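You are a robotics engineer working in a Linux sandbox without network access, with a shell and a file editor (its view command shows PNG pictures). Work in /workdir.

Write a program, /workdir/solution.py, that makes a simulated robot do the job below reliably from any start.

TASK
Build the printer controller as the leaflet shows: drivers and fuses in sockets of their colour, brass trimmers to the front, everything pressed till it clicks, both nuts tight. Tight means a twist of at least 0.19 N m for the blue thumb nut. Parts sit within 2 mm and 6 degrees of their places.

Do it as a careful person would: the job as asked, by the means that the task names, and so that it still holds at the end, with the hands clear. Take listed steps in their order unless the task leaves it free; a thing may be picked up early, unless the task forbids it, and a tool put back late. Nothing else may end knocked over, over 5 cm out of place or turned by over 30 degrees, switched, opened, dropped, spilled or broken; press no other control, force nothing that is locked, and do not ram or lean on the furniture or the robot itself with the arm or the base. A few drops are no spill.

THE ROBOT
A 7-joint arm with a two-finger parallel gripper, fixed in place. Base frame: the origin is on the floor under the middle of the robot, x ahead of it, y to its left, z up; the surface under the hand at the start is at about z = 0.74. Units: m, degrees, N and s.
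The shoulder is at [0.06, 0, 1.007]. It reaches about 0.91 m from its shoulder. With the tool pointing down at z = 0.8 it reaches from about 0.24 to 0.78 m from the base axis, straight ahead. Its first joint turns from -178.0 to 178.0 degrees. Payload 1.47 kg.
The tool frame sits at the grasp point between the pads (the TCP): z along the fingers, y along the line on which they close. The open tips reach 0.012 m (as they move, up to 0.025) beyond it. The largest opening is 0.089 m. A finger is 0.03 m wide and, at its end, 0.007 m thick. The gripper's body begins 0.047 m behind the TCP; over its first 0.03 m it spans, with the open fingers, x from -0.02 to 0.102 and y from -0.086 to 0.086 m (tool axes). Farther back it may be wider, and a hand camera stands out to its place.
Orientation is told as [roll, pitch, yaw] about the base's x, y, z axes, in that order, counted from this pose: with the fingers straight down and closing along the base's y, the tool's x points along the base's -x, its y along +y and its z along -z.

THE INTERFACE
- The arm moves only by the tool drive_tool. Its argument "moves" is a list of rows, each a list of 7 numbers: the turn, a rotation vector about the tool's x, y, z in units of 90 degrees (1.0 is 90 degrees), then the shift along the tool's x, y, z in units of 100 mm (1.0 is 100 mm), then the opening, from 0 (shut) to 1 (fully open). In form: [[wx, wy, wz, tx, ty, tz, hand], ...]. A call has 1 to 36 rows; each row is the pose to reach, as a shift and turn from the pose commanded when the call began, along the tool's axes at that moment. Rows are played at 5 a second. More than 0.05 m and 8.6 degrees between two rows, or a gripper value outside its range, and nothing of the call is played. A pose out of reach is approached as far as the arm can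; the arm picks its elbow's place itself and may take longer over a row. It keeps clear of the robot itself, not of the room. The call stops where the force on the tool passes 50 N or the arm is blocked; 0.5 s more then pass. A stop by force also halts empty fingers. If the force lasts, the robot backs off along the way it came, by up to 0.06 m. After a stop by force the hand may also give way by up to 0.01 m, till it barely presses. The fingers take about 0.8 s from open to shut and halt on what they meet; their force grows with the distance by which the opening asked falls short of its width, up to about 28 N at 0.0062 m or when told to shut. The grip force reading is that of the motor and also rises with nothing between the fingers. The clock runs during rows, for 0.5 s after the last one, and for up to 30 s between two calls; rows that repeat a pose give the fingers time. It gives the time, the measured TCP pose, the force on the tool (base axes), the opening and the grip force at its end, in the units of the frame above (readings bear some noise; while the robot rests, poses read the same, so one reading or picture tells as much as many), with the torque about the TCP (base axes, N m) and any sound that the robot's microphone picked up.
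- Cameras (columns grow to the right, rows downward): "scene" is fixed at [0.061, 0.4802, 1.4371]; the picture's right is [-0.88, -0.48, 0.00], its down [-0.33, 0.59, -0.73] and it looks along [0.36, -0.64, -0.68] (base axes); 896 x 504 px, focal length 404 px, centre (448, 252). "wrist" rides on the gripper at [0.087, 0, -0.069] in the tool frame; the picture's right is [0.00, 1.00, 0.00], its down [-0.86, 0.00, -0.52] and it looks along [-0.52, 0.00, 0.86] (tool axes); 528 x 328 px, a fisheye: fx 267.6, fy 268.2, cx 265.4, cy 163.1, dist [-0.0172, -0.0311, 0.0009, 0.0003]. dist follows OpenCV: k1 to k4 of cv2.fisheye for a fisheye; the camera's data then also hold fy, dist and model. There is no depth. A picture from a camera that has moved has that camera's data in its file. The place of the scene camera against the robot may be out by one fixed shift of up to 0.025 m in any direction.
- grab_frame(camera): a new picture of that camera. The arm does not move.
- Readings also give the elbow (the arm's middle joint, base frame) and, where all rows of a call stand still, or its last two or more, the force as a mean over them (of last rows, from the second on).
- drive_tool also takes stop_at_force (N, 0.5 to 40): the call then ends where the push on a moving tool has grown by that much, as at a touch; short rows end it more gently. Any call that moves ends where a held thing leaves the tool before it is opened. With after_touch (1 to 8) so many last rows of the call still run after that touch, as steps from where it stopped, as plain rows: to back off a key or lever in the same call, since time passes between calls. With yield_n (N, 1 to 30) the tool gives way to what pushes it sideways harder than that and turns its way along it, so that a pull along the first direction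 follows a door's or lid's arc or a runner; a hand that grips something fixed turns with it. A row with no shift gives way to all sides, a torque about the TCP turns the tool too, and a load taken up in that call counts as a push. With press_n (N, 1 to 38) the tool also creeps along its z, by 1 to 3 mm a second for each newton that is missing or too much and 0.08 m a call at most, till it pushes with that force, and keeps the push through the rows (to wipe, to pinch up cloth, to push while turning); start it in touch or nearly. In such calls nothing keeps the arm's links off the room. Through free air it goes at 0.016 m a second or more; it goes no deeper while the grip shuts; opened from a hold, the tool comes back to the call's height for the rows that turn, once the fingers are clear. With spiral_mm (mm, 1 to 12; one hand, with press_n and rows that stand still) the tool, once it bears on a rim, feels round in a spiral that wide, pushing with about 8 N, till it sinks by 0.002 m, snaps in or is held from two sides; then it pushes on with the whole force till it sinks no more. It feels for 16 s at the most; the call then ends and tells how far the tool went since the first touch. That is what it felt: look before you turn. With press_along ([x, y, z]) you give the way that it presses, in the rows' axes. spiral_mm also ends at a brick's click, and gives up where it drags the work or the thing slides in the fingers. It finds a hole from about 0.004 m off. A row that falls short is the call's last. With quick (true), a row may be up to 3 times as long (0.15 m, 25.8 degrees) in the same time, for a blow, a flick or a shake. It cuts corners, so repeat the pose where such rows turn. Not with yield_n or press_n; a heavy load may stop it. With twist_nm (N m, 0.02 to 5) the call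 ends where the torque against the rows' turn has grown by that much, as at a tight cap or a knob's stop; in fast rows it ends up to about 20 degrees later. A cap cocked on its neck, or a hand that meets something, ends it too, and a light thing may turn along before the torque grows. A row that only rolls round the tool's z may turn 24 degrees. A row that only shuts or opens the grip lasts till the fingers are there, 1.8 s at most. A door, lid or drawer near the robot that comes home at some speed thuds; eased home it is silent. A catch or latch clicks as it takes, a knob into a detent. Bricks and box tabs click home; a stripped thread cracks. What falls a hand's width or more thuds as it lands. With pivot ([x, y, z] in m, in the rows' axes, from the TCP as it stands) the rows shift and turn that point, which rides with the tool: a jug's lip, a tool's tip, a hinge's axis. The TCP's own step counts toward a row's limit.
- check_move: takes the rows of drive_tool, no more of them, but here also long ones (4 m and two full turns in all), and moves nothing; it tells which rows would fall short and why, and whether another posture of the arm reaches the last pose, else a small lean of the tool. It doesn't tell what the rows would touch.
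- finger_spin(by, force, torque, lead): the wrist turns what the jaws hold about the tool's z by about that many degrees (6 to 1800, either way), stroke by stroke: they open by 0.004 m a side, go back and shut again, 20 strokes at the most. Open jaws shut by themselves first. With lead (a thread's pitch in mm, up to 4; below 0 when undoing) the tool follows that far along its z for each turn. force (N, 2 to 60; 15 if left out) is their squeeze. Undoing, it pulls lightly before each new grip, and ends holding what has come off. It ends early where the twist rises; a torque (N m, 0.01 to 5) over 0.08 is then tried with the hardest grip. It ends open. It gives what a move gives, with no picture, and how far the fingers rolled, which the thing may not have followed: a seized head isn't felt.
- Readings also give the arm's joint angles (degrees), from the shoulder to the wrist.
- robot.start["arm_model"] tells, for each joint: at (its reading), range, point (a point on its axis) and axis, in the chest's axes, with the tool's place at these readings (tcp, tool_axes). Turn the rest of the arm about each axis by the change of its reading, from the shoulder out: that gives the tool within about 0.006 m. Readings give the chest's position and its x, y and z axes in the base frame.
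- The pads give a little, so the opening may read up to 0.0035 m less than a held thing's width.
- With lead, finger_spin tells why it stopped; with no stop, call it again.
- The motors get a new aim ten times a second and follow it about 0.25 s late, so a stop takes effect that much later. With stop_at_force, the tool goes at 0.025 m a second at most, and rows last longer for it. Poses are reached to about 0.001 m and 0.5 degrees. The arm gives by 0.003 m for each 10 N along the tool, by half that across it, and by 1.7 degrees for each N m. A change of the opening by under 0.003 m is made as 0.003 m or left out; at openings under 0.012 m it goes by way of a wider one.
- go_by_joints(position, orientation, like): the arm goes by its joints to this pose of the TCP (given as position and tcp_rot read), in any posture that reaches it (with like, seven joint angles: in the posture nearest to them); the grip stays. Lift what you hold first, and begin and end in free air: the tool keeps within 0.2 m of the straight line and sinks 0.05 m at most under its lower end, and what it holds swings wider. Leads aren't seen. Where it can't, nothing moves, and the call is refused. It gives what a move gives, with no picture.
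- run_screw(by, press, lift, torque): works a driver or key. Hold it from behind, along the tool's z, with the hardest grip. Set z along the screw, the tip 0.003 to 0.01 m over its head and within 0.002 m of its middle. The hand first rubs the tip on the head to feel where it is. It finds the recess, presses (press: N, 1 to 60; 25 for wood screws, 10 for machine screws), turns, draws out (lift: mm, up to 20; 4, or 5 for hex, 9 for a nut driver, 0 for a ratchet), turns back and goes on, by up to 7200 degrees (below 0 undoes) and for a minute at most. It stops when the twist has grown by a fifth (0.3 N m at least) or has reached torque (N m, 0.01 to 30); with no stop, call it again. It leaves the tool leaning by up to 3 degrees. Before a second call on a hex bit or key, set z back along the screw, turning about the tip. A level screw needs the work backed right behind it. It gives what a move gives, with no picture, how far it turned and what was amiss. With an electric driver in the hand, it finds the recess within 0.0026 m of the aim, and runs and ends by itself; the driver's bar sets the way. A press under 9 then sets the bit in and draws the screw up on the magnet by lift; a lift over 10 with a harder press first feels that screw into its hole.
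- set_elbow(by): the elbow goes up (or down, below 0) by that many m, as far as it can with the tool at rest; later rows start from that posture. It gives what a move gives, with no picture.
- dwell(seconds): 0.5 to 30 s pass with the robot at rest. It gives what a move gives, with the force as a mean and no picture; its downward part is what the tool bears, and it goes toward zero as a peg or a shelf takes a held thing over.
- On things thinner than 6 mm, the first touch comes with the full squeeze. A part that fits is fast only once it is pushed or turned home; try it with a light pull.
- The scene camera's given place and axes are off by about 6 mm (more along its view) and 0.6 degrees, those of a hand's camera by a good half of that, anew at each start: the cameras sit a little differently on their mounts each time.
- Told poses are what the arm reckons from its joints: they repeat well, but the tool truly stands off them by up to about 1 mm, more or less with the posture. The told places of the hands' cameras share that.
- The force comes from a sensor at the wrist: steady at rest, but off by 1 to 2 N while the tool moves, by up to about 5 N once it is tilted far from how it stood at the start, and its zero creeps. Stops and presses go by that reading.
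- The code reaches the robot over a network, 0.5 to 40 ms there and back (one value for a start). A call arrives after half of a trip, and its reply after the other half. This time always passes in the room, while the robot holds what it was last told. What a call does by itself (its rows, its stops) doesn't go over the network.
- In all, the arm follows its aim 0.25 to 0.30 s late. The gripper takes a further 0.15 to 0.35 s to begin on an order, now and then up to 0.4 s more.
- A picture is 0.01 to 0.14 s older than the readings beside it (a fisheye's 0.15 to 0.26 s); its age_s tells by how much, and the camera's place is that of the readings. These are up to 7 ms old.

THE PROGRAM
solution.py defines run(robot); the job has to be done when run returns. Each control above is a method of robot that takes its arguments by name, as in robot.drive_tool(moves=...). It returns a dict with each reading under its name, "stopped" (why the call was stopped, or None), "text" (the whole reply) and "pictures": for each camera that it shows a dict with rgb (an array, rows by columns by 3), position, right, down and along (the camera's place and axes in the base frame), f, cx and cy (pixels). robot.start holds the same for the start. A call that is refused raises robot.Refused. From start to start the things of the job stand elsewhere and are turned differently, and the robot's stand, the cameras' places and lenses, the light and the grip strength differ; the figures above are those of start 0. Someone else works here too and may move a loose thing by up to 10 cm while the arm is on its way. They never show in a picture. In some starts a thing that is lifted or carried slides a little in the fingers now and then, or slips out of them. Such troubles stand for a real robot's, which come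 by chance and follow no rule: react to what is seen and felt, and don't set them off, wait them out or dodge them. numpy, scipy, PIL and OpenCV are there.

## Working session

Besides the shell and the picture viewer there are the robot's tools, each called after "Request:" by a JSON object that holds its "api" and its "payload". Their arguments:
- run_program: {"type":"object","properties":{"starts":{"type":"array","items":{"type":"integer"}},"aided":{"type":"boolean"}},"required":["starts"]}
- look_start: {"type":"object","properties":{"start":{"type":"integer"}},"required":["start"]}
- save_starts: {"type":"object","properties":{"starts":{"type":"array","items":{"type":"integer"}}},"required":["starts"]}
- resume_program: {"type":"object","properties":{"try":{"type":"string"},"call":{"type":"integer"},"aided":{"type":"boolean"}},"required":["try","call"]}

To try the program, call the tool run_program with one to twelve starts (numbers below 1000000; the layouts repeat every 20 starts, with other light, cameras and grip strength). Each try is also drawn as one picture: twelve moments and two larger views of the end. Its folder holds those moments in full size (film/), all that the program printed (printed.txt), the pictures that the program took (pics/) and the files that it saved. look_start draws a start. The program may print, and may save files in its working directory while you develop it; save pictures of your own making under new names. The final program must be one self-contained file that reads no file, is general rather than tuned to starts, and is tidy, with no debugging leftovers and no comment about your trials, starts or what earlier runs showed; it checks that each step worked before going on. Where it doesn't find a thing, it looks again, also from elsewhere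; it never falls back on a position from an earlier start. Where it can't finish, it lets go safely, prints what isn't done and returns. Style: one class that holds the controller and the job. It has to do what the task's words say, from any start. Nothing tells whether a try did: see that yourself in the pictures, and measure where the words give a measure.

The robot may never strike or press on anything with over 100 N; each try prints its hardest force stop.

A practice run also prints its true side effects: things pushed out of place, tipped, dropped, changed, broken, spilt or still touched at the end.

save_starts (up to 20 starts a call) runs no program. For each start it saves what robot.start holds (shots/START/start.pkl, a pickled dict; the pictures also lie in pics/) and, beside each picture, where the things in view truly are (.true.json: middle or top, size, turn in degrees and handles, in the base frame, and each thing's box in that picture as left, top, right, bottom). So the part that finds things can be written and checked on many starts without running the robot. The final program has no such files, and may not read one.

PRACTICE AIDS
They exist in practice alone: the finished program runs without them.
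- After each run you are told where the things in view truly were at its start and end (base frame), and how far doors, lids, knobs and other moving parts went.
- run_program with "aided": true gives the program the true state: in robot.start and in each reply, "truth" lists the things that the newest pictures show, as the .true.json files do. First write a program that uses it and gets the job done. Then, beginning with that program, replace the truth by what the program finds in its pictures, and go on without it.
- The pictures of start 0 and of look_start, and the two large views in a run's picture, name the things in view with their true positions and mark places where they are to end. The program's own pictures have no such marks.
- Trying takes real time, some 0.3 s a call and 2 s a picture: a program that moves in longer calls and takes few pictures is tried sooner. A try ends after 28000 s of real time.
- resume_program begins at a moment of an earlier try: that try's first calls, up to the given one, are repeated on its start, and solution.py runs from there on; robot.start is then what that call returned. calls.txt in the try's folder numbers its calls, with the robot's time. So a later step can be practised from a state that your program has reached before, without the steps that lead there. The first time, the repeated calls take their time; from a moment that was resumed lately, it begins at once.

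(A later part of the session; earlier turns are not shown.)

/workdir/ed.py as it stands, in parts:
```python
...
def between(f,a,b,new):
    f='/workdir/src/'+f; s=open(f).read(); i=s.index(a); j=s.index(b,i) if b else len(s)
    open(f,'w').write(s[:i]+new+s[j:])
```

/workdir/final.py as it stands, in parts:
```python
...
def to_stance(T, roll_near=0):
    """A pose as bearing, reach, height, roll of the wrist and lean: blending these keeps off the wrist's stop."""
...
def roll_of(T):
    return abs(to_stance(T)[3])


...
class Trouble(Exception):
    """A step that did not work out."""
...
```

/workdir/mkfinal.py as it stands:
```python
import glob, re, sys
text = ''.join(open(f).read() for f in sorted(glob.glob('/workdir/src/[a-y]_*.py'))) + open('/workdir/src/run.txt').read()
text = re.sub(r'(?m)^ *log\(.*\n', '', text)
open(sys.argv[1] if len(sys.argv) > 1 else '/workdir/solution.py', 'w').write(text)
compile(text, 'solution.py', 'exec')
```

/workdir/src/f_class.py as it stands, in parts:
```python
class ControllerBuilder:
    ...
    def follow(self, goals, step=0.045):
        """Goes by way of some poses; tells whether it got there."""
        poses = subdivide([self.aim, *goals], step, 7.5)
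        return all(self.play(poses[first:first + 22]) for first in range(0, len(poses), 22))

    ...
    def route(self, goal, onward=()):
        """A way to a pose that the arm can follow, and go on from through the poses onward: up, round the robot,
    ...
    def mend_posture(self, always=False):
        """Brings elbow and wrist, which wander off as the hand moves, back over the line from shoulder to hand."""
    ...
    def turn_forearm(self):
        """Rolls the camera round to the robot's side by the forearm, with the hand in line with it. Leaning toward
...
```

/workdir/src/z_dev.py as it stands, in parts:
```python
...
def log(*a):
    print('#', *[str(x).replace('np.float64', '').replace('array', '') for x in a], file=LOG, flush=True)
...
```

Request:
{"api": "resume_program", "payload": {"try": "039_start173", "call": 137, "aided": true}}

```text
start 173: the program ran to its end; ended at 1110 s after 790 calls; force stops 0; side effects: none; picture: runs/042_start173/film.png
truly, at the start (base frame, m): controller cover middle [0.557, 0.045, 0.756], turned -94.0 degrees; controller board middle [0.325, 0.064, 0.757], turned -88.0 degrees; red stepper driver middle [0.326, -0.09, 0.746], turned -123.0 degrees; green stepper driver middle [0.31, -0.135, 0.746], turned 65.0 degrees; purple stepper driver middle [0.316, -0.322, 0.746], turned -97.0 degrees; white stepper driver middle [0.251, -0.044, 0.746], turned -93.0 degrees; blue stepper driver middle [0.269, -0.141, 0.746], turned -88.0 degrees; small heat sink middle [0.235, -0.262, 0.746], turned -14.0 degrees; small heat sink middle [0.302, -0.231, 0.746], turned 85.0 degrees; small heat sink middle [0.504, -0.274, 0.746], turned 90.0 degrees; small heat sink middle [0.25, -0.2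, 0.746], turned -81.0 degrees; small heat sink middle [0.268, -0.081, 0.746], turned 48.0 degrees; radio module middle [0.594, -0.204, 0.747], turned -19.0 degrees; red fuse middle [0.535, 0.197, 0.743], turned 127.0 degrees; yellow fuse middle [0.244, 0.16, 0.743], turned 37.0 degrees; green terminal block middle [0.248, 0.062, 0.745], turned -107.0 degrees
truly, at the end (base frame, m): controller cover middle [0.557, 0.045, 0.756], turned -94.0 degrees; controller board middle [0.325, 0.064, 0.757], turned -88.0 degrees; red stepper driver middle [0.326, -0.09, 0.746], turned -123.0 degrees; green stepper driver middle [0.31, -0.135, 0.746], turned 65.0 degrees; purple stepper driver middle [0.316, -0.322, 0.746], turned -97.0 degrees; white stepper driver middle [0.251, -0.044, 0.746], turned -93.0 degrees; blue stepper driver middle [0.269, -0.141, 0.746], turned -88.0 degrees; small heat sink middle [0.235, -0.262, 0.746], turned -14.0 degrees; small heat sink middle [0.302, -0.231, 0.746], turned 85.0 degrees; small heat sink middle [0.504, -0.274, 0.746], turned 90.0 degrees; small heat sink middle [0.25, -0.2, 0.746], turned -81.0 degrees; small heat sink middle [0.268, -0.081, 0.746], turned 48.0 degrees; radio module middle [0.594, -0.204, 0.747], turned -19.0 degrees; red fuse middle [0.535, 0.197, 0.743], turned 127.0 degrees; green terminal block middle [0.484, 0.024, 0.745], turned -97.0 degrees; cover fan middle [0.447, -0.269, 0.745], turned -93.0 degrees
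se, False, True] [True, True, True] [ 43.  -5.  10. 134. 134.  -9.  53.] [ 32. -25. -11. 159. 138. -22.  56.]
0.38 0.38 -37.5 (0.324, -0.128) [True, True, True] [True, True, True] [ -27.   -5.  -10.  134. -132.   -9.  -56.] [ -54.  -28.   94.  130. -118.  -30.  -48.]
0.38 0.38 -37.5 (0.5635, -0.118) [True, True, True] [True, True, True] [-10.  -5.   7. 134. 133.  -9.  54.] [ 51.   8.  15. 124. 147. -22.  48.]
0.38 0.38 -37.5 (0.37, 0.01) [True, True, True] [True, True, True] [  -2.   -5.   -7.  134. -131.   -9.  -56.] [ -54.  -28.   93.  130. -116.  -30.  -51.]
0.38 0.38 -37.5 (0.33, 0.25) [True, True, True] [True, True, True] [ 45.  -5.   8. 134. 133.  -9.  54.] [ 77.   8. -15. 123. 162. -21.  33.]
0.38 0.38 37.5 (0.324, -0.128) [True, True, True] [True, True, True] [ -29.   -5.   -7.  134. -132.   -9.  -56.] [ 162.  -16. -101.  130.  125.  -26.   57.]
0.38 0.38 37.5 (0.5635, -0.118) [True, True, True] [True, False, True] [-13.  -5.  10. 134. 133.  -9.  54.] [-16.  15.  76. 130. 128. -25.  55.]
0.38 0.38 37.5 (0.37, 0.01) [True, True, True] [True, True, True] [  -3.   -5.   -6.  134. -130.   -9.  -57.] [ -69.  -17.  100.  131. -123.  -26.  -58.]
0.38 0.38 37.5 (0.33, 0.25) [True, True, True] [True, True, True] [ 43.  -5.  10. 134. 134.  -9.  54.] [-13. -12.  67. 151.  54.   7. 140.]
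0.35 0.35 -37.5 (0.324, -0.128) [True, True, True] [True, True, True] [ -27.   -5.   -9.  134. -133.   -9.  -54.] [ -36.  -23.   78.  138. -123.  -25.  -46.]
0.35 0.35 -37.5 (0.5635, -0.118) [True, True, True] [True, True, True] [-12.  -5.   8. 134. 133.  -9.  54.] [ 44.   1.  25. 134. 144. -21.  55.]
0.35 0.35 -37.5 (0.37, 0.01) [True, True, True] [True, True, True] [   2.   -5.  -10.  134. -134.   -9.  -53.] [ -35.  -22.   79.  138. -125.  -25.  -43.]
0.35 0.35 -37.5 (0.33, 0.25) [True, True, True] [True, True, True] [ 45.  -5.   8. 134. 133.  -9.  54.] [ 66.   1.   2. 134. 146. -21.  53.]
0.35 0.35 37.5 (0.324, -0.128) [True, True, True] [True, True, True] [ -30.   -5.   -6.  134. -132.   -9.  -55.] [ -21.   -9.   -4.  128.   -1.   61. -119.]
0.35 0.35 37.5 (0.5635, -0.118) [True, True, True] [False, True, True] [-11.  -5.   8. 134. 133.  -9.  55.] [ 86.  -1. -37. 134. 172. -18.  10.]
0.35 0.35 37.5 (0.37, 0.01) [True, True, True] [True, True, True] [  -1.   -5.   -8.  134. -132.   -9.  -56.] [   8.   -9.   -5.  128.   -1.   61. -119.]
0.35 0.35 37.5 (0.33, 0.25) [True, True, True] [True, True, True] [ 41.  -5.  12. 135. 130.  -9.  58.] [124.  -6. -69. 136. 148. -19.  37.]
```

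```bash
cd /workdir && cat runs/042_start173/printed.txt | head -16; grep -n "travel failed\|FAILED\|skip\|out of reach" runs/042_start173/log.txt | cut -c1-250; tail -75 runs/042_start173/log.txt | head -40 | cut -c1-240
```

```text
0.423 -0.025 -37.5 (0.324, -0.128) [False, True, True] [True, True, True] [ -26.   -5.  -10.  134. -132.   -9.  -55.] [ -36.  -23.   22.  155. -136.  -21.  -51.]
0.423 -0.025 -37.5 (0.5635, -0.118) [False, True, True] [True, True, True] [-10.  -5.   8. 134. 132.  -9.  56.] [ 26. -20.  -9. 154. 144. -20.  49.]
0.423 -0.025 -37.5 (0.37, 0.01) [False, True, True] [True, True, True] [  -1.   -5.   -8.  134. -133.   -9.  -55.] [ -31.  -22.   20.  155. -141.  -20.  -45.]
0.423 -0.025 -37.5 (0.33, 0.25) [False, True, True] [True, True, True] [ 46.  -5.   7. 134. 132.  -9.  55.] [ 32. -21. -13. 155. 138. -21.  56.]
0.423 -0.025 37.5 (0.324, -0.128) [True, True, True] [True, True, True] [ -28.   -5.   -8.  134. -130.   -9.  -57.] [ -25.  -16.   -5.  153. -140.  -21.  -65.]
0.423 -0.025 37.5 (0.5635, -0.118) [True, True, True] [True, True, True] [-12.  -5.   9. 134. 132.  -9.  56.] [ 39. -26. -37. 154. 135. -22.  39.]
0.423 -0.025 37.5 (0.37, 0.01) [True, True, True] [True, True, True] [   0.   -5.   -8.  134. -134.   -9.  -53.] [ -17.  -16.  -11.  151. -148.  -20.  -56.]
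0.423 -0.025 37.5 (0.33, 0.25) [True, True, True] [True, True, True] [ 45.  -5.   8. 134. 132.  -9.  56.] [ 43. -29. -40. 155. 129. -24.  44.]
0.4 0.05 -37.5 (0.324, -0.128) [False, True, True] [False, False, False] [ -30.   -5.   -6.  134. -131.   -9.  -57.] [ -22.   -9.   -4.  128.   -1.   61. -120.]
0.4 0.05 -37.5 (0.5635, -0.118) [False, True, True] [True, True, True] [-10.  -5.   7. 134. 132.  -9.  55.] [ 10. -18.  24. 153. 153. -21.  58.]
0.4 0.05 -37.5 (0.37, 0.01) [False, True, True] [False, False, False] [  -3.   -5.   -5.  134. -131.   -9.  -56.] [ 14. -18.  21. 153. 150. -22.  62.]
0.4 0.05 -37.5 (0.33, 0.25) [False, True, True] [True, True, True] [ 44.  -5.   9. 134. 132.  -9.  56.] [ 24. -18.  14. 154. 143. -23.  70.]
0.4 0.05 37.5 (0.324, -0.128) [False, False, True] [False, True, True] [ -24.   -5.  -12.  134. -133.   -9.  -54.] [ -32.  -27.   19.  159. -138.  -23.  -49.]
0.4 0.05 37.5 (0.5635, -0.118) [False, False, True] [True, True, True] [ -9.  -5.   6. 134. 132.  -9.  55.] [ 24. -24.  -6. 158. 146. -21.  48.]
0.4 0.05 37.5 (0.37, 0.01) [False, False, True] [False, True, True] [  -2.   -5.   -7.  134. -131.   -9.  -56.] [ -28.  -27.   15.  159. -141.  -21.  -46.]
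0.4 0.05 37.5 (0.33, 0.25) [False, False, True] [True, True, True] [ 43.  -5.  10. 134. 134.  -9.  53.] [ 32. -25. -11. 159. 138. -22.  56.]
138:# travel failed True
148:# travel failed True
152:# TRAVEL FAILED
189:# travel failed True
350:# travel failed True
467:# travel failed True
477:# travel failed True
481:# TRAVEL FAILED
511:# travel failed True
521:# travel failed True
525:# TRAVEL FAILED
831 check body<dev_run row 16 (row 16: joint 5 at its end (1 is at the shoulder); short by 0.065 m and 0.0 degrees; another posture of 
833 check travel<body row 17 (row 17: the arm can't take that pose from this posture; short by 0.029 m and 0.0 degrees; another postur
834 check travel<body row 15, 16, 17, 18, 19, 20, 21, 22, 23 (row 15: joint 7 at its end (1 is at the shoulder); short by 0.005 m and 
# travel failed True
836 follow<mend_posture 4 438.1 -183.1 960.0 [0.1, -44.9, -26.1] F [0.5, 0.8, -0.6] g 88.8 q7 -53
# mend [ -45.  -18.    6.  143. -134.  -15.  -53.] (0, 60, (-120.0))
837 swing<mend_posture go_by_joints [0.43782092559987196, -0.1834430379678008, 0.96] [0.0, 0.0, -85.89792041071296] [np.float64(-25.897920410712942), -15, 0, 130, 0, 60, np.float64(-120.0)] 437.8 -183.0 960.3 [0.2, 0.0, -85.8] F [0.3, 0.7, 
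839 follow<turn_forearm 6 492.1 -209.4 940.1 [40.7, -20.5, -93.7] F [0.5, 0.8, 0.0] g 88.8 q7 -113
# mend [ -29.  -10.    1.  157.   -8.  -11. -113.] ((-135.0), -10, (-45.0))
840 swing<turn_forearm go_by_joints [0.4918114152415101, -0.20961608160426062, 0.94] [1.5902773407317584e-14, -45.0, -25.893527771584637] [np.float64(-25.89352777158463), -15, 0, 130, np.float64(-135.0), -10, np.float64(-45.0)] 491.9 -209.7
# forearm turned [ -25.   -5.  -11.  134. -134.   -9.  -54.]
842 check travel<body row 17 (row 17: the arm can't take that pose from this posture; short by 0.029 m and 0.0 degrees; another postur
843 check travel<body row 15, 16, 17, 18, 19, 20, 21, 22, 23 (row 15: joint 7 at its end (1 is at the shoulder); short by 0.006 m and 
# travel failed True
845 follow<mend_posture 4 438.5 -183.4 960.5 [0.1, -45.0, -26.0] F [0.5, 0.9, -0.8] g 88.8 q7 -51
# mend [ -44.  -18.    5.  143. -136.  -14.  -51.] (0, 60, (-120.0))
846 swing<mend_posture go_by_joints [0.43785529303758375, -0.1833722376028654, 0.96] [0.0, 0.0, -85.88718416683797] [np.float64(-25.88718416683794), -15, 0, 130, 0, 60, np.float64(-120.0)] 438.6 -182.9 960.1 [0.0, 0.0, -85.9] F [0.5, 0.4, -
# TRAVEL FAILED
849 follow<mend_posture 3 437.4 -183.9 959.3 [0.0, -0.1, -86.0] F [0.5, 0.7, -0.4] g 88.8 q7 -119
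# mend [ -22.   -9.   -4.  128.   -1.   61. -119.] (0, 60, (-119.87675523465919))
850 swing<mend_posture go_by_joints [0.43788866404676113, -0.18330345764593223, 0.96] [0.0, 0.0, -85.99999999999999] [np.float64(-25.876755234659157), -15, 0, 130, 0, 60, np.float64(-119.87675523465919)] 438.4 -183.5 960.4 [0.0, -0.1, -86.0
853 follow<travel 22 527.1 -142.1 930.3 [37.8, 20.2, 151.4] F [0.9, 0.9, -0.7] g 88.8 q7 62
854 follow<travel 10 563.6 -117.6 900.3 [0.3, 59.9, 89.1] F [0.6, 1.0, -0.6] g 88.8 q7 134
859 follow<mend_posture 5 468.4 -95.8 960.2 [0.4, 59.8, 89.4] F [0.6, 1.0, -0.6] g 88.8 q7 133
# mend [  4.   2.  11. 130. -58.  81. 133.] (0, 60, (77.81023202150365))
860 swing<mend_posture go_by_joints [0.46892026006000187, -0.09583434098724967, 0.96] [0.0, 0.0, 89.0] [np.float64(-13.189767978496356), -15, 0, 130, 0, 60, np.float64(77.81023202150365)] 469.2 -95.8 960.2 [0.1, 0.3, 89.1] F [0.7, 1.4, -0.7
862 follow<turn_forearm 6 527.3 -109.5 940.3 [-44.1, 8.3, 85.7] F [0.8, 0.7, -0.5] g 88.8 q7 74
# mend [ -9. -10.  -3. 157.   4. -11.  74.] ((135.0), -10, (45.0))
863 swing<turn_forearm go_by_joints [0.5273746371147012, -0.10936612172835462, 0.94] [1.2722218725854067e-14, -45.0, -13.170294972057327] [np.float64(-13.17029497205732), -15, 0, 130, np.float64(135.0), -10, np.float64(45.0)] 526.8 -109.4 9
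# forearm turned [-11.  -5.   8. 134. 133.  -9.  55.]
865 check body<dev_run row 13 (row 13: the arm can't take that pose from this posture; short by 0.017 m and 0.0 degrees; another postur
866 check body<dev_run row 21, 22 (row 21: the arm would meet the robot's body; short by 0.035 m and 0.0 degrees; another posture of th
870 follow<travel 14 346.8 293.4 875.2 [-0.1, -29.9, 44.9] F [0.5, 0.2, -0.4] g 88.8 q7 10
872 follow<mend_posture 5 353.1 300.1 958.2 [0.0, -29.9, 44.9] F [0.5, 0.5, -0.3] g 88.8 q7 13
# mend [ 85.  -7. -34. 124. 168. -32.  13.] (0, 60, (-120.0))
873 swing<mend_posture go_by_joints [0.3534000326609743, 0.30052690534216603, 0.96] [6.3611093629270335e-15, 0.0, -14.312507814687455] [np.float64(45.687492185312564), -15, 0, 130, 0, 60, np.float64(-120.0)] 353.3 300.3 959.1 [0.1, -0.1, -1
876 follow<travel 18 371.1 10.1 901.1 [0.1, 59.9, -104.5] F [0.5, 0.7, -0.4] g 88.8 q7 -137
881 follow<mend_posture 5 481.5 14.8 960.6 [0.1, 59.8, -104.4] F [0.3, 0.5, -0.3] g 88.8 q7 -131
# mend [  26.   -2.  -51.  133.   60.   77. -131.] (0, 60, (-73.15238973400542))
882 swing<mend_posture go_by_joints [0.4797816480226738, 0.013541343484602382, 0.96] [0.0, 0.0, -104.99999999999999] [np.float64(1.8476102659945959), -15, 0, 130, 0, 60, np.float64(-73.15238973400542)] 479.3 13.6 959.7 [-0.3, 0.1, -105.0] F
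```

```bash
cd /workdir && python3 - <<'E'
from ed import *
between('f_class.py','        for first in (True, False):','        raise Trouble("a pose is out of reach")','''        leaning_in = roll_of(goals[0]) > 140 and to_stance(goals[0])[5] < -20
        for attempt in range(3 if leaning_in else 2):
            if attempt == 2:
                self.turn_forearm()
            poses = next(filter(None, (self.route(goal, onward) for goal in goals)), None)
            if poses and self.follow(poses):
                return
            log('travel failed', poses is None)
            if poses and self.bumped:
                raise Trouble("the hand met something on its way")
            self.mend_posture(always=True)
''')
E
echo 'def run(robot): dev_run(robot, limit=2800)' > x1.py; ./mk.sh src/z_dev.py x1.py; python3 mkfinal.py final.py; python3 lint.py final.py; awk 'length>120' final.py
```

```text
unused top ['run']
unused fields ['then']
```

Request:
{"api": "run_program", "payload": {"starts": [204,206,207,209,211,213,214,217,219,200,201,205], "aided": true}}

```text
start 204: the program ran to its end; ended at 2586 s after 1629 calls; force stops 0; side effects: none; picture: runs/043_start204/film.png
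truly, at the start (base frame, m): controller cover middle [0.422, 0.556, 0.756], turned -50.0 degrees; controller board middle [0.152, 0.459, 0.757], turned -42.0 degrees; red stepper driver middle [0.438, 0.203, 0.746], turned -17.0 degrees; green stepper driver middle [0.384, 0.291, 0.746], turned 88.0 degrees; purple stepper driver middle [0.403, 0.144, 0.746], turned -31.0 degrees; white stepper driver middle [0.422, 0.272, 0.746], turned -78.0 degrees; blue stepper driver middle [0.241, 0.298, 0.746], turned -48.0 degrees; small heat sink middle [0.256, 0.377, 0.746], turned 3.0 degrees; small heat sink middle [0.283, 0.59, 0.746], turned 30.0 degrees; small heat sink middle [0.43, 0.455, 0.746], turned -33.0 degrees; small heat sink middle [0.511, 0.302, 0.746], turned -23.0 degrees; small heat sink middle [0.425, 0.319, 0.746], turned 44.0 degrees; radio module middle [0.666, 0.428, 0.747], turned 120.0 degrees; red fuse middle [0.207, 0.626, 0.747], turned 166.0 degrees; yellow fuse middle [0.177, 0.573, 0.755], turned -45.0 degrees; green terminal block middle [0.287, 0.423, 0.745], turned -100.0 degrees
truly, at the end (base frame, m): controller cover middle [0.352, 0.458, 0.788], turned 135.0 degrees; controller board middle [0.352, 0.458, 0.756], turned -45.0 degrees; red stepper driver middle [0.314, 0.517, 0.761], turned -45.0 degrees; green stepper driver middle [0.338, 0.492, 0.761], turned -45.0 degrees; purple stepper driver middle [0.362, 0.468, 0.761], turned -45.0 degrees; white stepper driver middle [0.386, 0.444, 0.761], turned -45.0 degrees; blue stepper driver middle [0.41, 0.42, 0.761], turned -45.0 degrees; small heat sink middle [0.316, 0.518, 0.773], turned 135.0 degrees; small heat sink middle [0.364, 0.47, 0.773], turned -44.0 degrees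; small heat sink middle [0.34, 0.494, 0.773], turned -45.0 degrees; small heat sink middle [0.388, 0.446, 0.773], turned -45.0 degrees; small heat sink middle [0.412, 0.422, 0.773], turned 135.0 degrees; cover fan middle [0.352, 0.458, 0.793], turned -45.0 degrees; blue thumb nut middle [0.275, 0.535, 0.794], turned 45.0 degrees; blue thumb nut middle [0.429, 0.381, 0.794], turned -69.0 degrees; cover rest middle [0.422, 0.556, 0.746], turned -50.0 degrees
terminal block: it did not stay where it was put

start 206: the program ran to its end; ended at 2501 s after 1545 calls; force stops 0; side effects: none; picture: runs/043_start206/film.png
truly, at the start (base frame, m): controller cover middle [0.448, 0.515, 0.756], turned -48.0 degrees; controller board middle [0.193, 0.436, 0.757], turned -47.0 degrees; red stepper driver middle [0.418, 0.229, 0.746], turned -16.0 degrees; green stepper driver middle [0.281, 0.276, 0.746], turned 147.0 degrees; purple stepper driver middle [0.514, 0.222, 0.746], turned -51.0 degrees; white stepper driver middle [0.348, 0.298, 0.746], turned -25.0 degrees; blue stepper driver middle [0.342, 0.223, 0.746], turned -53.0 degrees; small heat sink middle [0.414, 0.125, 0.746], turned 83.0 degrees; small heat sink middle [0.56, 0.368, 0.746], turned -117.0 degrees; small heat sink middle [0.223, 0.322, 0.746], turned 128.0 degrees; small heat sink middle [0.402, 0.476, 0.746], turned 34.0 degrees; small heat sink middle [0.394, 0.295, 0.746], turned -132.0 degrees; radio module middle [0.24, 0.493, 0.747], turned -134.0 degrees; red fuse middle [0.235, 0.59, 0.745], turned 97.0 degrees; yellow fuse middle [0.206, 0.562, 0.745], turned 7.0 degrees; green terminal block middle [0.397, 0.748, 0.745], turned 67.0 degrees
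truly, at the end (base frame, m): controller cover middle [0.387, 0.422, 0.788], turned 135.0 degrees; controller board middle [0.387, 0.423, 0.756], turned -45.0 degrees; radio module middle [0.375, 0.41, 0.761], turned -45.0 degrees; cover fan middle [0.387, 0.422, 0.793], turned 135.0 degrees; blue thumb nut middle [0.464, 0.346, 0.794], turned 69.0 degrees; blue thumb nut middle [0.311, 0.5, 0.794], turned 99.0 degrees; cover rest middle [0.448, 0.515, 0.746], turned -48.0 degrees; bed glue tube middle [0.564, 0.126, 0.782], turned -45.0 degrees; sensor case middle [0.513, 0.075, 0.764], turned -45.0 degrees; white tray middle [0.695, 0.2, 0.751], turned -45.0 degrees; leaflet middle [0.621, 0.608, 0.873], turned -54.0 degrees; circuit board rest middle [0.193, 0.436, 0.746], turned -47.0 degrees; rod oil bottle middle [0.621, 0.069, 0.784], turned -45.0 degrees; grease pot middle [0.57, 0.018, 0.765], turned -45.0 degrees
red fuse: it is no longer where it was

start 207: the program ran to its end; ended at 2764 s after 1660 calls; force stops 0; side effects: none; picture: runs/043_start207/film.png
truly, at the start (base frame, m): controller cover middle [0.479, 0.505, 0.756], turned -42.0 degrees; controller board middle [0.204, 0.373, 0.757], turned -41.0 degrees; red stepper driver middle [0.453, 0.172, 0.746], turned -80.0 degrees; green stepper driver middle [0.308, 0.292, 0.746], turned -29.0 degrees; purple stepper driver middle [0.414, 0.149, 0.746], turned -42.0 degrees; white stepper driver middle [0.365, 0.207, 0.746], turned -165.0 degrees; blue stepper driver middle [0.53, 0.197, 0.746], turned -74.0 degrees; small heat sink middle [0.422, 0.2, 0.746], turned 147.0 degrees; small heat sink middle [0.529, 0.256, 0.746], turned -10.0 degrees; small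 heat sink middle [0.271, 0.399, 0.746], turned -129.0 degrees; small heat sink middle [0.407, 0.317, 0.746], turned 7.0 degrees; small heat sink middle [0.542, 0.12, 0.746], turned 46.0 degrees; radio module middle [0.551, 0.35, 0.747], turned -128.0 degrees; red fuse middle [0.279, 0.534, 0.755], turned -45.0 degrees; yellow fuse middle [0.238, 0.528, 0.745], turned 123.0 degrees; green terminal block middle [0.315, 0.594, 0.745], turned 30.0 degrees
truly, at the end (base frame, m): controller cover middle [0.422, 0.387, 0.788], turned 135.0 degrees; controller board middle [0.423, 0.387, 0.756], turned -45.0 degrees; cover fan middle [0.422, 0.387, 0.793], turned 45.0 degrees; blue thumb nut middle [0.5, 0.311, 0.794], turned 175.0 degrees; blue thumb nut middle [0.346, 0.464, 0.794], turned -169.0 degrees; cover rest middle [0.479, 0.505, 0.746], turned -42.0 degrees; white tray middle [0.73, 0.165, 0.751], turned -45.0 degrees; leaflet middle [0.702, 0.552, 0.873], turned -57.0 degrees; circuit board rest middle [0.204, 0.373, 0.746], turned -41.0 degrees
board: it slipped out of the fingers
heat sink: it is no longer where it was
terminal block: it is no longer where it was

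start 209: the program ran to its end; ended at 2509 s after 1546 calls; force stops 0; side effects: none; picture: runs/043_start209/film.png
truly, at the start (base frame, m): controller cover middle [0.42, 0.49, 0.756], turned -45.0 degrees; controller board middle [0.207, 0.349, 0.757], turned -45.0 degrees; red stepper driver middle [0.484, 0.177, 0.746], turned 127.0 degrees; green stepper driver middle [0.284, 0.228, 0.746], turned 113.0 degrees; purple stepper driver middle [0.508, 0.15, 0.746], turned -32.0 degrees; white stepper driver middle [0.354, 0.198, 0.746], turned -15.0 degrees; blue stepper driver middle [0.432, 0.114, 0.746], turned -63.0 degrees; small heat sink middle [0.202, 0.267, 0.746], turned -68.0 degrees; small heat sink middle [0.34, 0.315, 0.746], turned 108.0 degrees; small heat sink middle [0.35, 0.268, 0.746], turned -11.0 degrees; small heat sink middle [0.64, 0.286, 0.746], turned -15.0 degrees; small heat sink middle [0.701, 0.331, 0.746], turned -44.0 degrees; radio module middle [0.451, 0.0, 0.747], turned 142.0 degrees; red fuse middle [0.244, 0.499, 0.755], turned -45.0 degrees; yellow fuse middle [0.255, 0.431, 0.743], turned 118.0 degrees; green terminal block middle [0.366, 0.457, 0.745], turned -81.0 degrees
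truly, at the end (base frame, m): controller cover middle [0.387, 0.351, 0.788], turned 135.0 degrees; controller board middle [0.387, 0.352, 0.756], turned -45.0 degrees; red stepper driver middle [0.35, 0.41, 0.761], turned -45.0 degrees; green stepper driver middle [0.374, 0.386, 0.761], turned -45.0 degrees; purple stepper driver middle [0.398, 0.362, 0.761], turned -45.0 degrees; white stepper driver middle [0.422, 0.338, 0.761], turned -45.0 degrees; blue stepper driver middle [0.446, 0.314, 0.761], turned -45.0 degrees; small heat sink middle [0.399, 0.364, 0.773], turned -45.0 degrees; small heat sink middle [0.351, 0.412, 0.772], turned 135.0 degrees; small heat sink middle [0.423, 0.34, 0.772], turned 135.0 degrees; small heat sink middle [0.447, 0.316, 0.772], turned 135.0 degrees; small heat sink middle [0.375, 0.388, 0.772], turned -45.0 degrees; radio module middle [0.375, 0.339, 0.761], turned -45.0 degrees; red fuse middle [0.348, 0.366, 0.763], turned -45.0 degrees; yellow fuse middle [0.401, 0.313, 0.763], turned 135.0 degrees; green terminal block middle [0.322, 0.392, 0.764], turned -44.0 degrees

start 211: the program ran to its end; ended at 3345 s after 1989 calls; force stops 0; side effects: none; picture: runs/043_start211/film.png
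truly, at the start (base frame, m): controller cover middle [0.626, 0.004, 0.756], turned -107.0 degrees; controller board middle [0.315, 0.078, 0.757], turned -102.0 degrees; red stepper driver middle [0.352, -0.11, 0.746], turned -122.0 degrees; green stepper driver middle [0.313, -0.055, 0.746], turned -90.0 degrees; purple stepper driver middle [0.303, -0.186, 0.746], turned -70.0 degrees; white stepper driver middle [0.415, -0.159, 0.746], turned 5.0 degrees; blue stepper driver middle [0.289, -0.107, 0.746], turned -122.0 degrees; small heat sink middle [0.326, -0.317, 0.746], turned -163.0 degrees; small heat sink middle [0.429, 0.126, 0.746], turned 136.0 degrees; small heat sink middle [0.459, -0.207, 0.746], turned 0.0 degrees; small heat sink middle [0.409, 0.055, 0.746], turned 98.0 degrees; small heat sink middle [0.49, -0.186, 0.746], turned -126.0 degrees; radio module middle [0.384, -0.205, 0.747], turned 161.0 degrees; red fuse middle [0.495, 0.181, 0.745], turned -141.0 degrees; yellow fuse middle [0.446, 0.164, 0.747], turned 22.0 degrees; green terminal block middle [0.53, 0.0, 0.745], turned 5.0 degrees
truly, at the end (base frame, m): controller cover middle [0.472, -0.024, 0.788], turned -90.0 degrees; controller board middle [0.473, -0.025, 0.756], turned -90.0 degrees; red stepper driver middle [0.487, 0.043, 0.761], turned -90.0 degrees; green stepper driver middle [0.487, 0.009, 0.761], turned -90.0 degrees; purple stepper driver middle [0.488, -0.025, 0.761], turned -90.0 degrees; white stepper driver middle [0.488, -0.059, 0.761], turned -90.0 degrees; blue stepper driver middle [0.488, -0.093, 0.761], turned -90.0 degrees; small heat sink middle [0.49, -0.093, 0.773], turned -90.0 degrees; small heat sink middle [0.49, -0.025, 0.773], turned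 90.0 degrees; small heat sink middle [0.49, -0.059, 0.773], turned -90.0 degrees; small heat sink middle [0.489, 0.043, 0.773], turned 91.0 degrees; small heat sink middle [0.489, 0.009, 0.773], turned 90.0 degrees; cover fan middle [0.472, -0.024, 0.793], turned -90.0 degrees; blue thumb nut middle [0.473, -0.133, 0.794], turned -79.0 degrees; blue thumb nut middle [0.473, 0.084, 0.794], turned 76.0 degrees; cover rest middle [0.626, 0.004, 0.746], turned -107.0 degrees
red fuse: a finger met something
red fuse: it slipped out of the fingers

start 213: the program ran to its end; ended at 2916 s after 1856 calls; force stops 0; side effects: none; picture: runs/043_start213/film.png
truly, at the start (base frame, m): controller cover middle [0.557, 0.045, 0.756], turned -94.0 degrees; controller board middle [0.325, 0.064, 0.757], turned -88.0 degrees; red stepper driver middle [0.326, -0.09, 0.746], turned -123.0 degrees; green stepper driver middle [0.31, -0.135, 0.746], turned 65.0 degrees; purple stepper driver middle [0.316, -0.322, 0.746], turned -97.0 degrees; white stepper driver middle [0.251, -0.044, 0.746], turned -93.0 degrees; blue stepper driver middle [0.269, -0.141, 0.746], turned -88.0 degrees; small heat sink middle [0.235, -0.262, 0.746], turned -14.0 degrees; small heat sink middle [0.302, -0.231, 0.746], turned 85.0 degrees; small heat sink middle [0.504, -0.274, 0.746], turned 90.0 degrees; small heat sink middle [0.25, -0.2, 0.746], turned -81.0 degrees; small heat sink middle [0.268, -0.081, 0.746], turned 48.0 degrees; radio module middle [0.594, -0.204, 0.747], turned -19.0 degrees; red fuse middle [0.535, 0.197, 0.743], turned 127.0 degrees; yellow fuse middle [0.244, 0.16, 0.743], turned 37.0 degrees; green terminal block middle [0.248, 0.062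, 0.745], turned -107.0 degrees
truly, at the end (base frame, m): controller cover middle [0.422, -0.024, 0.788], turned -90.0 degrees; controller board middle [0.423, -0.025, 0.756], turned -90.0 degrees; red stepper driver middle [0.437, 0.043, 0.761], turned -90.0 degrees; green stepper driver middle [0.437, 0.009, 0.761], turned -90.0 degrees; purple stepper driver middle [0.438, -0.025, 0.761], turned -90.0 degrees; white stepper driver middle [0.438, -0.059, 0.761], turned -90.0 degrees; blue stepper driver middle [0.438, -0.093, 0.761], turned -90.0 degrees; small heat sink middle [0.44, -0.025, 0.773], turned -90.0 degrees; small heat sink middle [0.44, -0.059, 0.773], turned -90.0 degrees; small heat sink middle [0.439, 0.009, 0.773], turned 90.0 degrees; small heat sink middle [0.439, 0.043, 0.773], turned 91.0 degrees; radio module middle [0.405, -0.025, 0.761], turned -90.0 degrees; cover fan middle [0.422, -0.024, 0.793], turned 180.0 degrees; blue thumb nut middle [0.423, -0.134, 0.794], turned -165.0 degrees; blue thumb nut middle [0.423, 0.084, 0.794], turned -162.0 degrees; circuit board rest middle [0.325, 0.064, 0.746], turned -88.0 degrees

start 214: the program ran to its end; ended at 2365 s after 1437 calls; force stops 0; side effects: none; picture: runs/043_start214/film.png
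truly, at the start (base frame, m): controller cover middle [0.594, 0.025, 0.756], turned -90.0 degrees; controller board middle [0.349, 0.149, 0.757], turned -88.0 degrees; red stepper driver middle [0.374, -0.166, 0.746], turned -80.0 degrees; green stepper driver middle [0.365, -0.004, 0.746], turned -82.0 degrees; purple stepper driver middle [0.281, -0.204, 0.746], turned -82.0 degrees; white stepper driver middle [0.394, -0.051, 0.746], turned -72.0 degrees; blue stepper driver middle [0.317, 0.0, 0.746], turned -92.0 degrees; small heat sink middle [0.411, -0.111, 0.746], turned -111.0 degrees; small heat sink middle [0.317, -0.147, 0.746], turned 34.0 degrees; small heat sink middle [0.5, -0.218, 0.746], turned -112.0 degrees; small heat sink middle [0.535, -0.121, 0.746], turned 62.0 degrees; small heat sink middle [0.419, -0.012, 0.746], turned -99.0 degrees; radio module middle [0.417, 0.027, 0.747], turned 96.0 degrees; red fuse middle [0.475, 0.23, 0.755], turned -90.0 degrees; yellow fuse middle [0.446, 0.239, 0.747], turned -77.0 degrees; green terminal block middle [0.52, 0.174, 0.745], turned -58.0 degrees
truly, at the end (base frame, m): controller cover middle [0.472, 0.025, 0.788], turned 90.0 degrees; controller board middle [0.473, 0.025, 0.756], turned -90.0 degrees; red stepper driver middle [0.487, 0.093, 0.761], turned -90.0 degrees; green stepper driver middle [0.487, 0.059, 0.761], turned -90.0 degrees; purple stepper driver middle [0.487, 0.025, 0.761], turned -90.0 degrees; white stepper driver middle [0.487, -0.009, 0.761], turned -90.0 degrees; blue stepper driver middle [0.488, -0.043, 0.761], turned -90.0 degrees; small heat sink middle [0.489, -0.009, 0.772], turned 91.0 degrees; small heat sink middle [0.489, 0.059, 0.773], turned 90.0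 degrees; small heat sink middle [0.489, 0.093, 0.773], turned -90.0 degrees; small heat sink middle [0.489, 0.025, 0.773], turned 90.0 degrees; small heat sink middle [0.49, -0.043, 0.773], turned 90.0 degrees; radio module middle [0.455, 0.025, 0.761], turned 90.0 degrees; red fuse middle [0.455, 0.062, 0.763], turned -90.0 degrees; yellow fuse middle [0.455, -0.012, 0.763], turned 90.0 degrees; green terminal block middle [0.455, 0.099, 0.764], turned -90.0 degrees

start 217: the program ran to its end; ended at 2814 s after 1756 calls; force stops 0; side effects: none; picture: runs/043_start217/film.png
truly, at the start (base frame, m): controller cover middle [0.376, 0.548, 0.756], turned -38.0 degrees; controller board middle [0.206, 0.409, 0.757], turned -46.0 degrees; red stepper driver middle [0.493, 0.183, 0.746], turned -38.0 degrees; green stepper driver middle [0.305, 0.279, 0.746], turned -34.0 degrees; purple stepper driver middle [0.414, 0.224, 0.746], turned 67.0 degrees; white stepper driver middle [0.345, 0.345, 0.746], turned -64.0 degrees; blue stepper driver middle [0.395, 0.185, 0.746], turned -79.0 degrees; small heat sink middle [0.491, 0.285, 0.746], turned -81.0 degrees; small heat sink middle [0.603, 0.302, 0.746], turned 151.0 degrees; small heat sink middle [0.36, 0.249, 0.746], turned 63.0 degrees; small heat sink middle [0.297, 0.398, 0.746], turned 160.0 degrees; small heat sink middle [0.313, 0.235, 0.746], turned -179.0 degrees; radio module middle [0.505, 0.244, 0.747], turned 18.0 degrees; green terminal block middle [0.218, 0.303, 0.745], turned -56.0 degrees; green terminal block middle [0.283, 0.44, 0.745], turned 74.0 degrees; cover fan middle [0.732, 0.357, 0.745], turned -23.0 degrees
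truly, at the end (base frame, m): controller cover middle [0.387, 0.422, 0.788], turned 135.0 degrees; controller board middle [0.387, 0.423, 0.756], turned -45.0 degrees; cover fan middle [0.387, 0.422, 0.793], turned -135.0 degrees; blue thumb nut middle [0.464, 0.346, 0.794], turned -137.0 degrees; blue thumb nut middle [0.311, 0.5, 0.794], turned 20.0 degrees; cover rest middle [0.376, 0.548, 0.746], turned -38.0 degrees; bed glue tube middle [0.564, 0.126, 0.782], turned -45.0 degrees; circuit board rest middle [0.206, 0.409, 0.746], turned -46.0 degrees; sensor case middle [0.513, 0.075, 0.764], turned -45.0 degrees; white tray middle [0.695, 0.2, 0.751], turned -45.0 degrees; rod oil bottle middle [0.621, 0.069, 0.784], turned -45.0 degrees; leaflet middle [0.591, 0.659, 0.873], turned -55.0 degrees; grease pot middle [0.57, 0.018, 0.765], turned -45.0 degrees
red driver: it is no longer where it was
heat sink: it is no longer where it was
heat sink: it slipped out of the fingers

start 219: the program ran to its end; ended at 3235 s after 2323 calls; force stops 0; side effects: ctl block0 on the floor; picture: runs/043_start219/film.png
truly, at the start (base frame, m): controller cover middle [0.394, 0.503, 0.756], turned -47.0 degrees; controller board middle [0.209, 0.348, 0.757], turned -40.0 degrees; red stepper driver middle [0.476, 0.096, 0.746], turned -44.0 degrees; green stepper driver middle [0.382, 0.241, 0.746], turned -23.0 degrees; purple stepper driver middle [0.391, 0.108, 0.746], turned -48.0 degrees; white stepper driver middle [0.345, 0.18, 0.746], turned -51.0 degrees; blue stepper driver middle [0.456, 0.159, 0.746], turned -73.0 degrees; small heat sink middle [0.526, 0.397, 0.746], turned -30.0 degrees; small heat sink middle [0.299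, 0.198, 0.746], turned -49.0 degrees; small heat sink middle [0.397, 0.163, 0.746], turned 180.0 degrees; small heat sink middle [0.402, 0.037, 0.746], turned 114.0 degrees; small heat sink middle [0.604, 0.236, 0.746], turned -173.0 degrees; radio module middle [0.269, 0.39, 0.747], turned -98.0 degrees; red fuse middle [0.267, 0.487, 0.745], turned -61.0 degrees; yellow fuse middle [0.213, 0.467, 0.755], turned -45.0 degrees; green terminal block middle [0.119, 0.33, 0.745], turned 166.0 degrees
truly, at the end (base frame, m): controller cover middle [0.394, 0.503, 0.756], turned -47.0 degrees; controller board middle [0.387, 0.352, 0.756], turned -45.0 degrees; red stepper driver middle [0.35, 0.41, 0.761], turned -45.0 degrees; green stepper driver middle [0.374, 0.386, 0.761], turned -45.0 degrees; purple stepper driver middle [0.398, 0.362, 0.761], turned -45.0 degrees; white stepper driver middle [0.422, 0.338, 0.761], turned -45.0 degrees; blue stepper driver middle [0.446, 0.314, 0.761], turned -45.0 degrees; small heat sink middle [0.375, 0.388, 0.773], turned -45.0 degrees; small heat sink middle [0.447, 0.316, 0.773], turned 134.0 degrees; small heat sink middle [0.351, 0.412, 0.773], turned -45.0 degrees; small heat sink middle [0.399, 0.364, 0.773], turned 135.0 degrees; small heat sink middle [0.423, 0.34, 0.773], turned 135.0 degrees; radio module middle [0.375, 0.339, 0.762], turned -45.0 degrees; red fuse middle [0.348, 0.366, 0.764], turned 135.0 degrees; yellow fuse middle [0.401, 0.313, 0.764], turned 135.0 degrees; green terminal block middle [0.322, 0.392, 0.764], turned 135.0 degrees
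terminal block: it is no longer where it was
terminal block: it slipped out of the fingers
terminal block: it slipped out of the fingers
terminal block: it slipped out of the fingers
terminal block: it was not found
terminal block: it was not found
terminal block: it was not found
FAILED terminal block

start 200: the program ran to its end; ended at 2332 s after 1377 calls; force stops 0; side effects: none; picture: runs/043_start200/film.png
truly, at the start (base frame, m): controller cover middle [0.545, 0.011, 0.756], turned -92.0 degrees; controller board middle [0.279, 0.102, 0.757], turned -88.0 degrees; red stepper driver middle [0.311, -0.287, 0.746], turned -70.0 degrees; green stepper driver middle [0.274, -0.049, 0.746], turned -100.0 degrees; purple stepper driver middle [0.239, -0.215, 0.746], turned 168.0 degrees; white stepper driver middle [0.336, -0.143, 0.746], turned -100.0 degrees; blue stepper driver middle [0.279, -0.13, 0.746], turned -49.0 degrees; small heat sink middle [0.49, -0.131, 0.746], turned 117.0 degrees; small heat sink middle [0.574, -0.206, 0.746], turned 21.0 degrees; small heat sink middle [0.484, 0.078, 0.746], turned -46.0 degrees; small heat sink middle [0.279, -0.083, 0.746], turned 38.0 degrees; small heat sink middle [0.365, 0.045, 0.746], turned -71.0 degrees; radio module middle [0.221, -0.07, 0.747], turned -20.0 degrees; red fuse middle [0.425, 0.18, 0.755], turned -90.0 degrees; yellow fuse middle [0.381, 0.18, 0.755], turned -90.0 degrees; green terminal block middle [0.444, 0.108, 0.747], turned 69.0 degrees
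truly, at the end (base frame, m): controller cover middle [0.422, -0.024, 0.788], turned -90.0 degrees; controller board middle [0.423, -0.025, 0.756], turned -90.0 degrees; red stepper driver middle [0.437, 0.043, 0.761], turned -90.0 degrees; green stepper driver middle [0.437, 0.009, 0.761], turned -90.0 degrees; purple stepper driver middle [0.438, -0.025, 0.761], turned -90.0 degrees; white stepper driver middle [0.438, -0.059, 0.761], turned -90.0 degrees; blue stepper driver middle [0.437, -0.093, 0.761], turned -90.0 degrees; small heat sink middle [0.44, -0.059, 0.773], turned -90.0 degrees; small heat sink middle [0.439, 0.043, 0.773], turned -89.0 degrees; small heat sink middle [0.439, -0.093, 0.772], turned -90.0 degrees; small heat sink middle [0.439, 0.009, 0.773], turned 90.0 degrees; small heat sink middle [0.44, -0.025, 0.773], turned 90.0 degrees; cover fan middle [0.422, -0.024, 0.793], turned -180.0 degrees; blue thumb nut middle [0.423, 0.084, 0.794], turned -60.0 degrees; blue thumb nut middle [0.423, -0.133, 0.794], turned -136.0 degrees; cover rest middle [0.545, 0.011, 0.746], turned -92.0 degrees

start 201: the program ran to its end; ended at 2084 s after 1276 calls; force stops 0; side effects: none; picture: runs/043_start201/film.png
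truly, at the start (base frame, m): controller cover middle [0.527, 0.458, 0.756], turned -48.0 degrees; controller board middle [0.282, 0.339, 0.757], turned -43.0 degrees; red stepper driver middle [0.515, 0.199, 0.746], turned -43.0 degrees; green stepper driver middle [0.377, 0.233, 0.746], turned -25.0 degrees; purple stepper driver middle [0.586, 0.139, 0.746], turned -41.0 degrees; white stepper driver middle [0.475, 0.121, 0.746], turned 132.0 degrees; blue stepper driver middle [0.434, 0.172, 0.746], turned -36.0 degrees; small heat sink middle [0.379, 0.327, 0.746], turned -15.0 degrees; small heat sink middle [0.383, 0.162, 0.746], turned 161.0 degrees; small heat sink middle [0.495, 0.403, 0.746], turned -130.0 degrees; small heat sink middle [0.614, 0.313, 0.746], turned -126.0 degrees; small heat sink middle [0.545, 0.15, 0.746], turned -127.0 degrees; radio module middle [0.577, 0.203, 0.747], turned 64.0 degrees; red fuse middle [0.315, 0.499, 0.755], turned -45.0 degrees; yellow fuse middle [0.284, 0.467, 0.755], turned -45.0 degrees; green terminal block middle [0.392, 0.497, 0.745], turned -90.0 degrees
truly, at the end (base frame, m): controller cover middle [0.458, 0.352, 0.788], turned -45.0 degrees; controller board middle [0.458, 0.352, 0.756], turned -45.0 degrees; red stepper driver middle [0.42, 0.41, 0.761], turned -45.0 degrees; green stepper driver middle [0.444, 0.386, 0.761], turned -45.0 degrees; purple stepper driver middle [0.468, 0.362, 0.761], turned -45.0 degrees; white stepper driver middle [0.492, 0.338, 0.761], turned -45.0 degrees; blue stepper driver middle [0.517, 0.314, 0.761], turned -45.0 degrees; small heat sink middle [0.446, 0.388, 0.773], turned -45.0 degrees; small heat sink middle [0.494, 0.34, 0.772], turned 134.0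 degrees; small heat sink middle [0.47, 0.364, 0.773], turned 135.0 degrees; small heat sink middle [0.518, 0.316, 0.773], turned 134.0 degrees; small heat sink middle [0.422, 0.412, 0.773], turned 135.0 degrees; cover fan middle [0.458, 0.352, 0.793], turned 135.0 degrees; blue thumb nut middle [0.381, 0.429, 0.794], turned -140.0 degrees; blue thumb nut middle [0.535, 0.275, 0.794], turned 159.0 degrees; cover rest middle [0.527, 0.458, 0.746], turned -48.0 degrees

start 205: the program ran to its end; ended at 2433 s after 1465 calls; force stops 0; side effects: none; picture: runs/043_start205/film.png
truly, at the start (base frame, m): controller cover middle [0.594, 0.098, 0.756], turned -93.0 degrees; controller board middle [0.318, 0.197, 0.757], turned -91.0 degrees; red stepper driver middle [0.382, -0.07, 0.746], turned -68.0 degrees; green stepper driver middle [0.381, 0.087, 0.746], turned -152.0 degrees; purple stepper driver middle [0.311, -0.199, 0.746], turned -117.0 degrees; white stepper driver middle [0.297, 0.029, 0.746], turned -70.0 degrees; blue stepper driver middle [0.398, 0.022, 0.746], turned -121.0 degrees; small heat sink middle [0.417, 0.084, 0.746], turned -98.0 degrees; small heat sink middle [0.403, -0.026, 0.746], turned -39.0 degrees; small heat sink middle [0.52, -0.064, 0.746], turned -18.0 degrees; small heat sink middle [0.468, -0.115, 0.746], turned -120.0 degrees; small heat sink middle [0.531, 0.156, 0.746], turned -159.0 degrees; radio module middle [0.528, 0.003, 0.747], turned -2.0 degrees; red fuse middle [0.475, 0.28, 0.755], turned -90.0 degrees; yellow fuse middle [0.431, 0.28, 0.755], turned -90.0 degrees; green terminal block middle [0.526, 0.216, 0.745], turned 109.0 degrees
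truly, at the end (base frame, m): controller cover middle [0.472, 0.075, 0.788], turned 90.0 degrees; controller board middle [0.473, 0.075, 0.756], turned -90.0 degrees; red stepper driver middle [0.487, 0.143, 0.761], turned -90.0 degrees; green stepper driver middle [0.487, 0.109, 0.761], turned -90.0 degrees; purple stepper driver middle [0.487, 0.075, 0.761], turned -90.0 degrees; white stepper driver middle [0.487, 0.041, 0.761], turned -90.0 degrees; blue stepper driver middle [0.487, 0.007, 0.761], turned -90.0 degrees; small heat sink middle [0.489, 0.109, 0.772], turned -90.0 degrees; small heat sink middle [0.489, 0.143, 0.773], turned 90.0 degrees; small heat sink middle [0.489, 0.007, 0.773], turned 90.0 degrees; small heat sink middle [0.489, 0.041, 0.773], turned -90.0 degrees; small heat sink middle [0.489, 0.075, 0.773], turned -90.0 degrees; cover fan middle [0.472, 0.075, 0.793], turned 0.0 degrees; blue thumb nut middle [0.473, -0.033, 0.794], turned 150.0 degrees; blue thumb nut middle [0.473, 0.184, 0.794], turned 67.0 degrees; cover rest middle [0.594, 0.098, 0.746], turned -93.0 degrees
```

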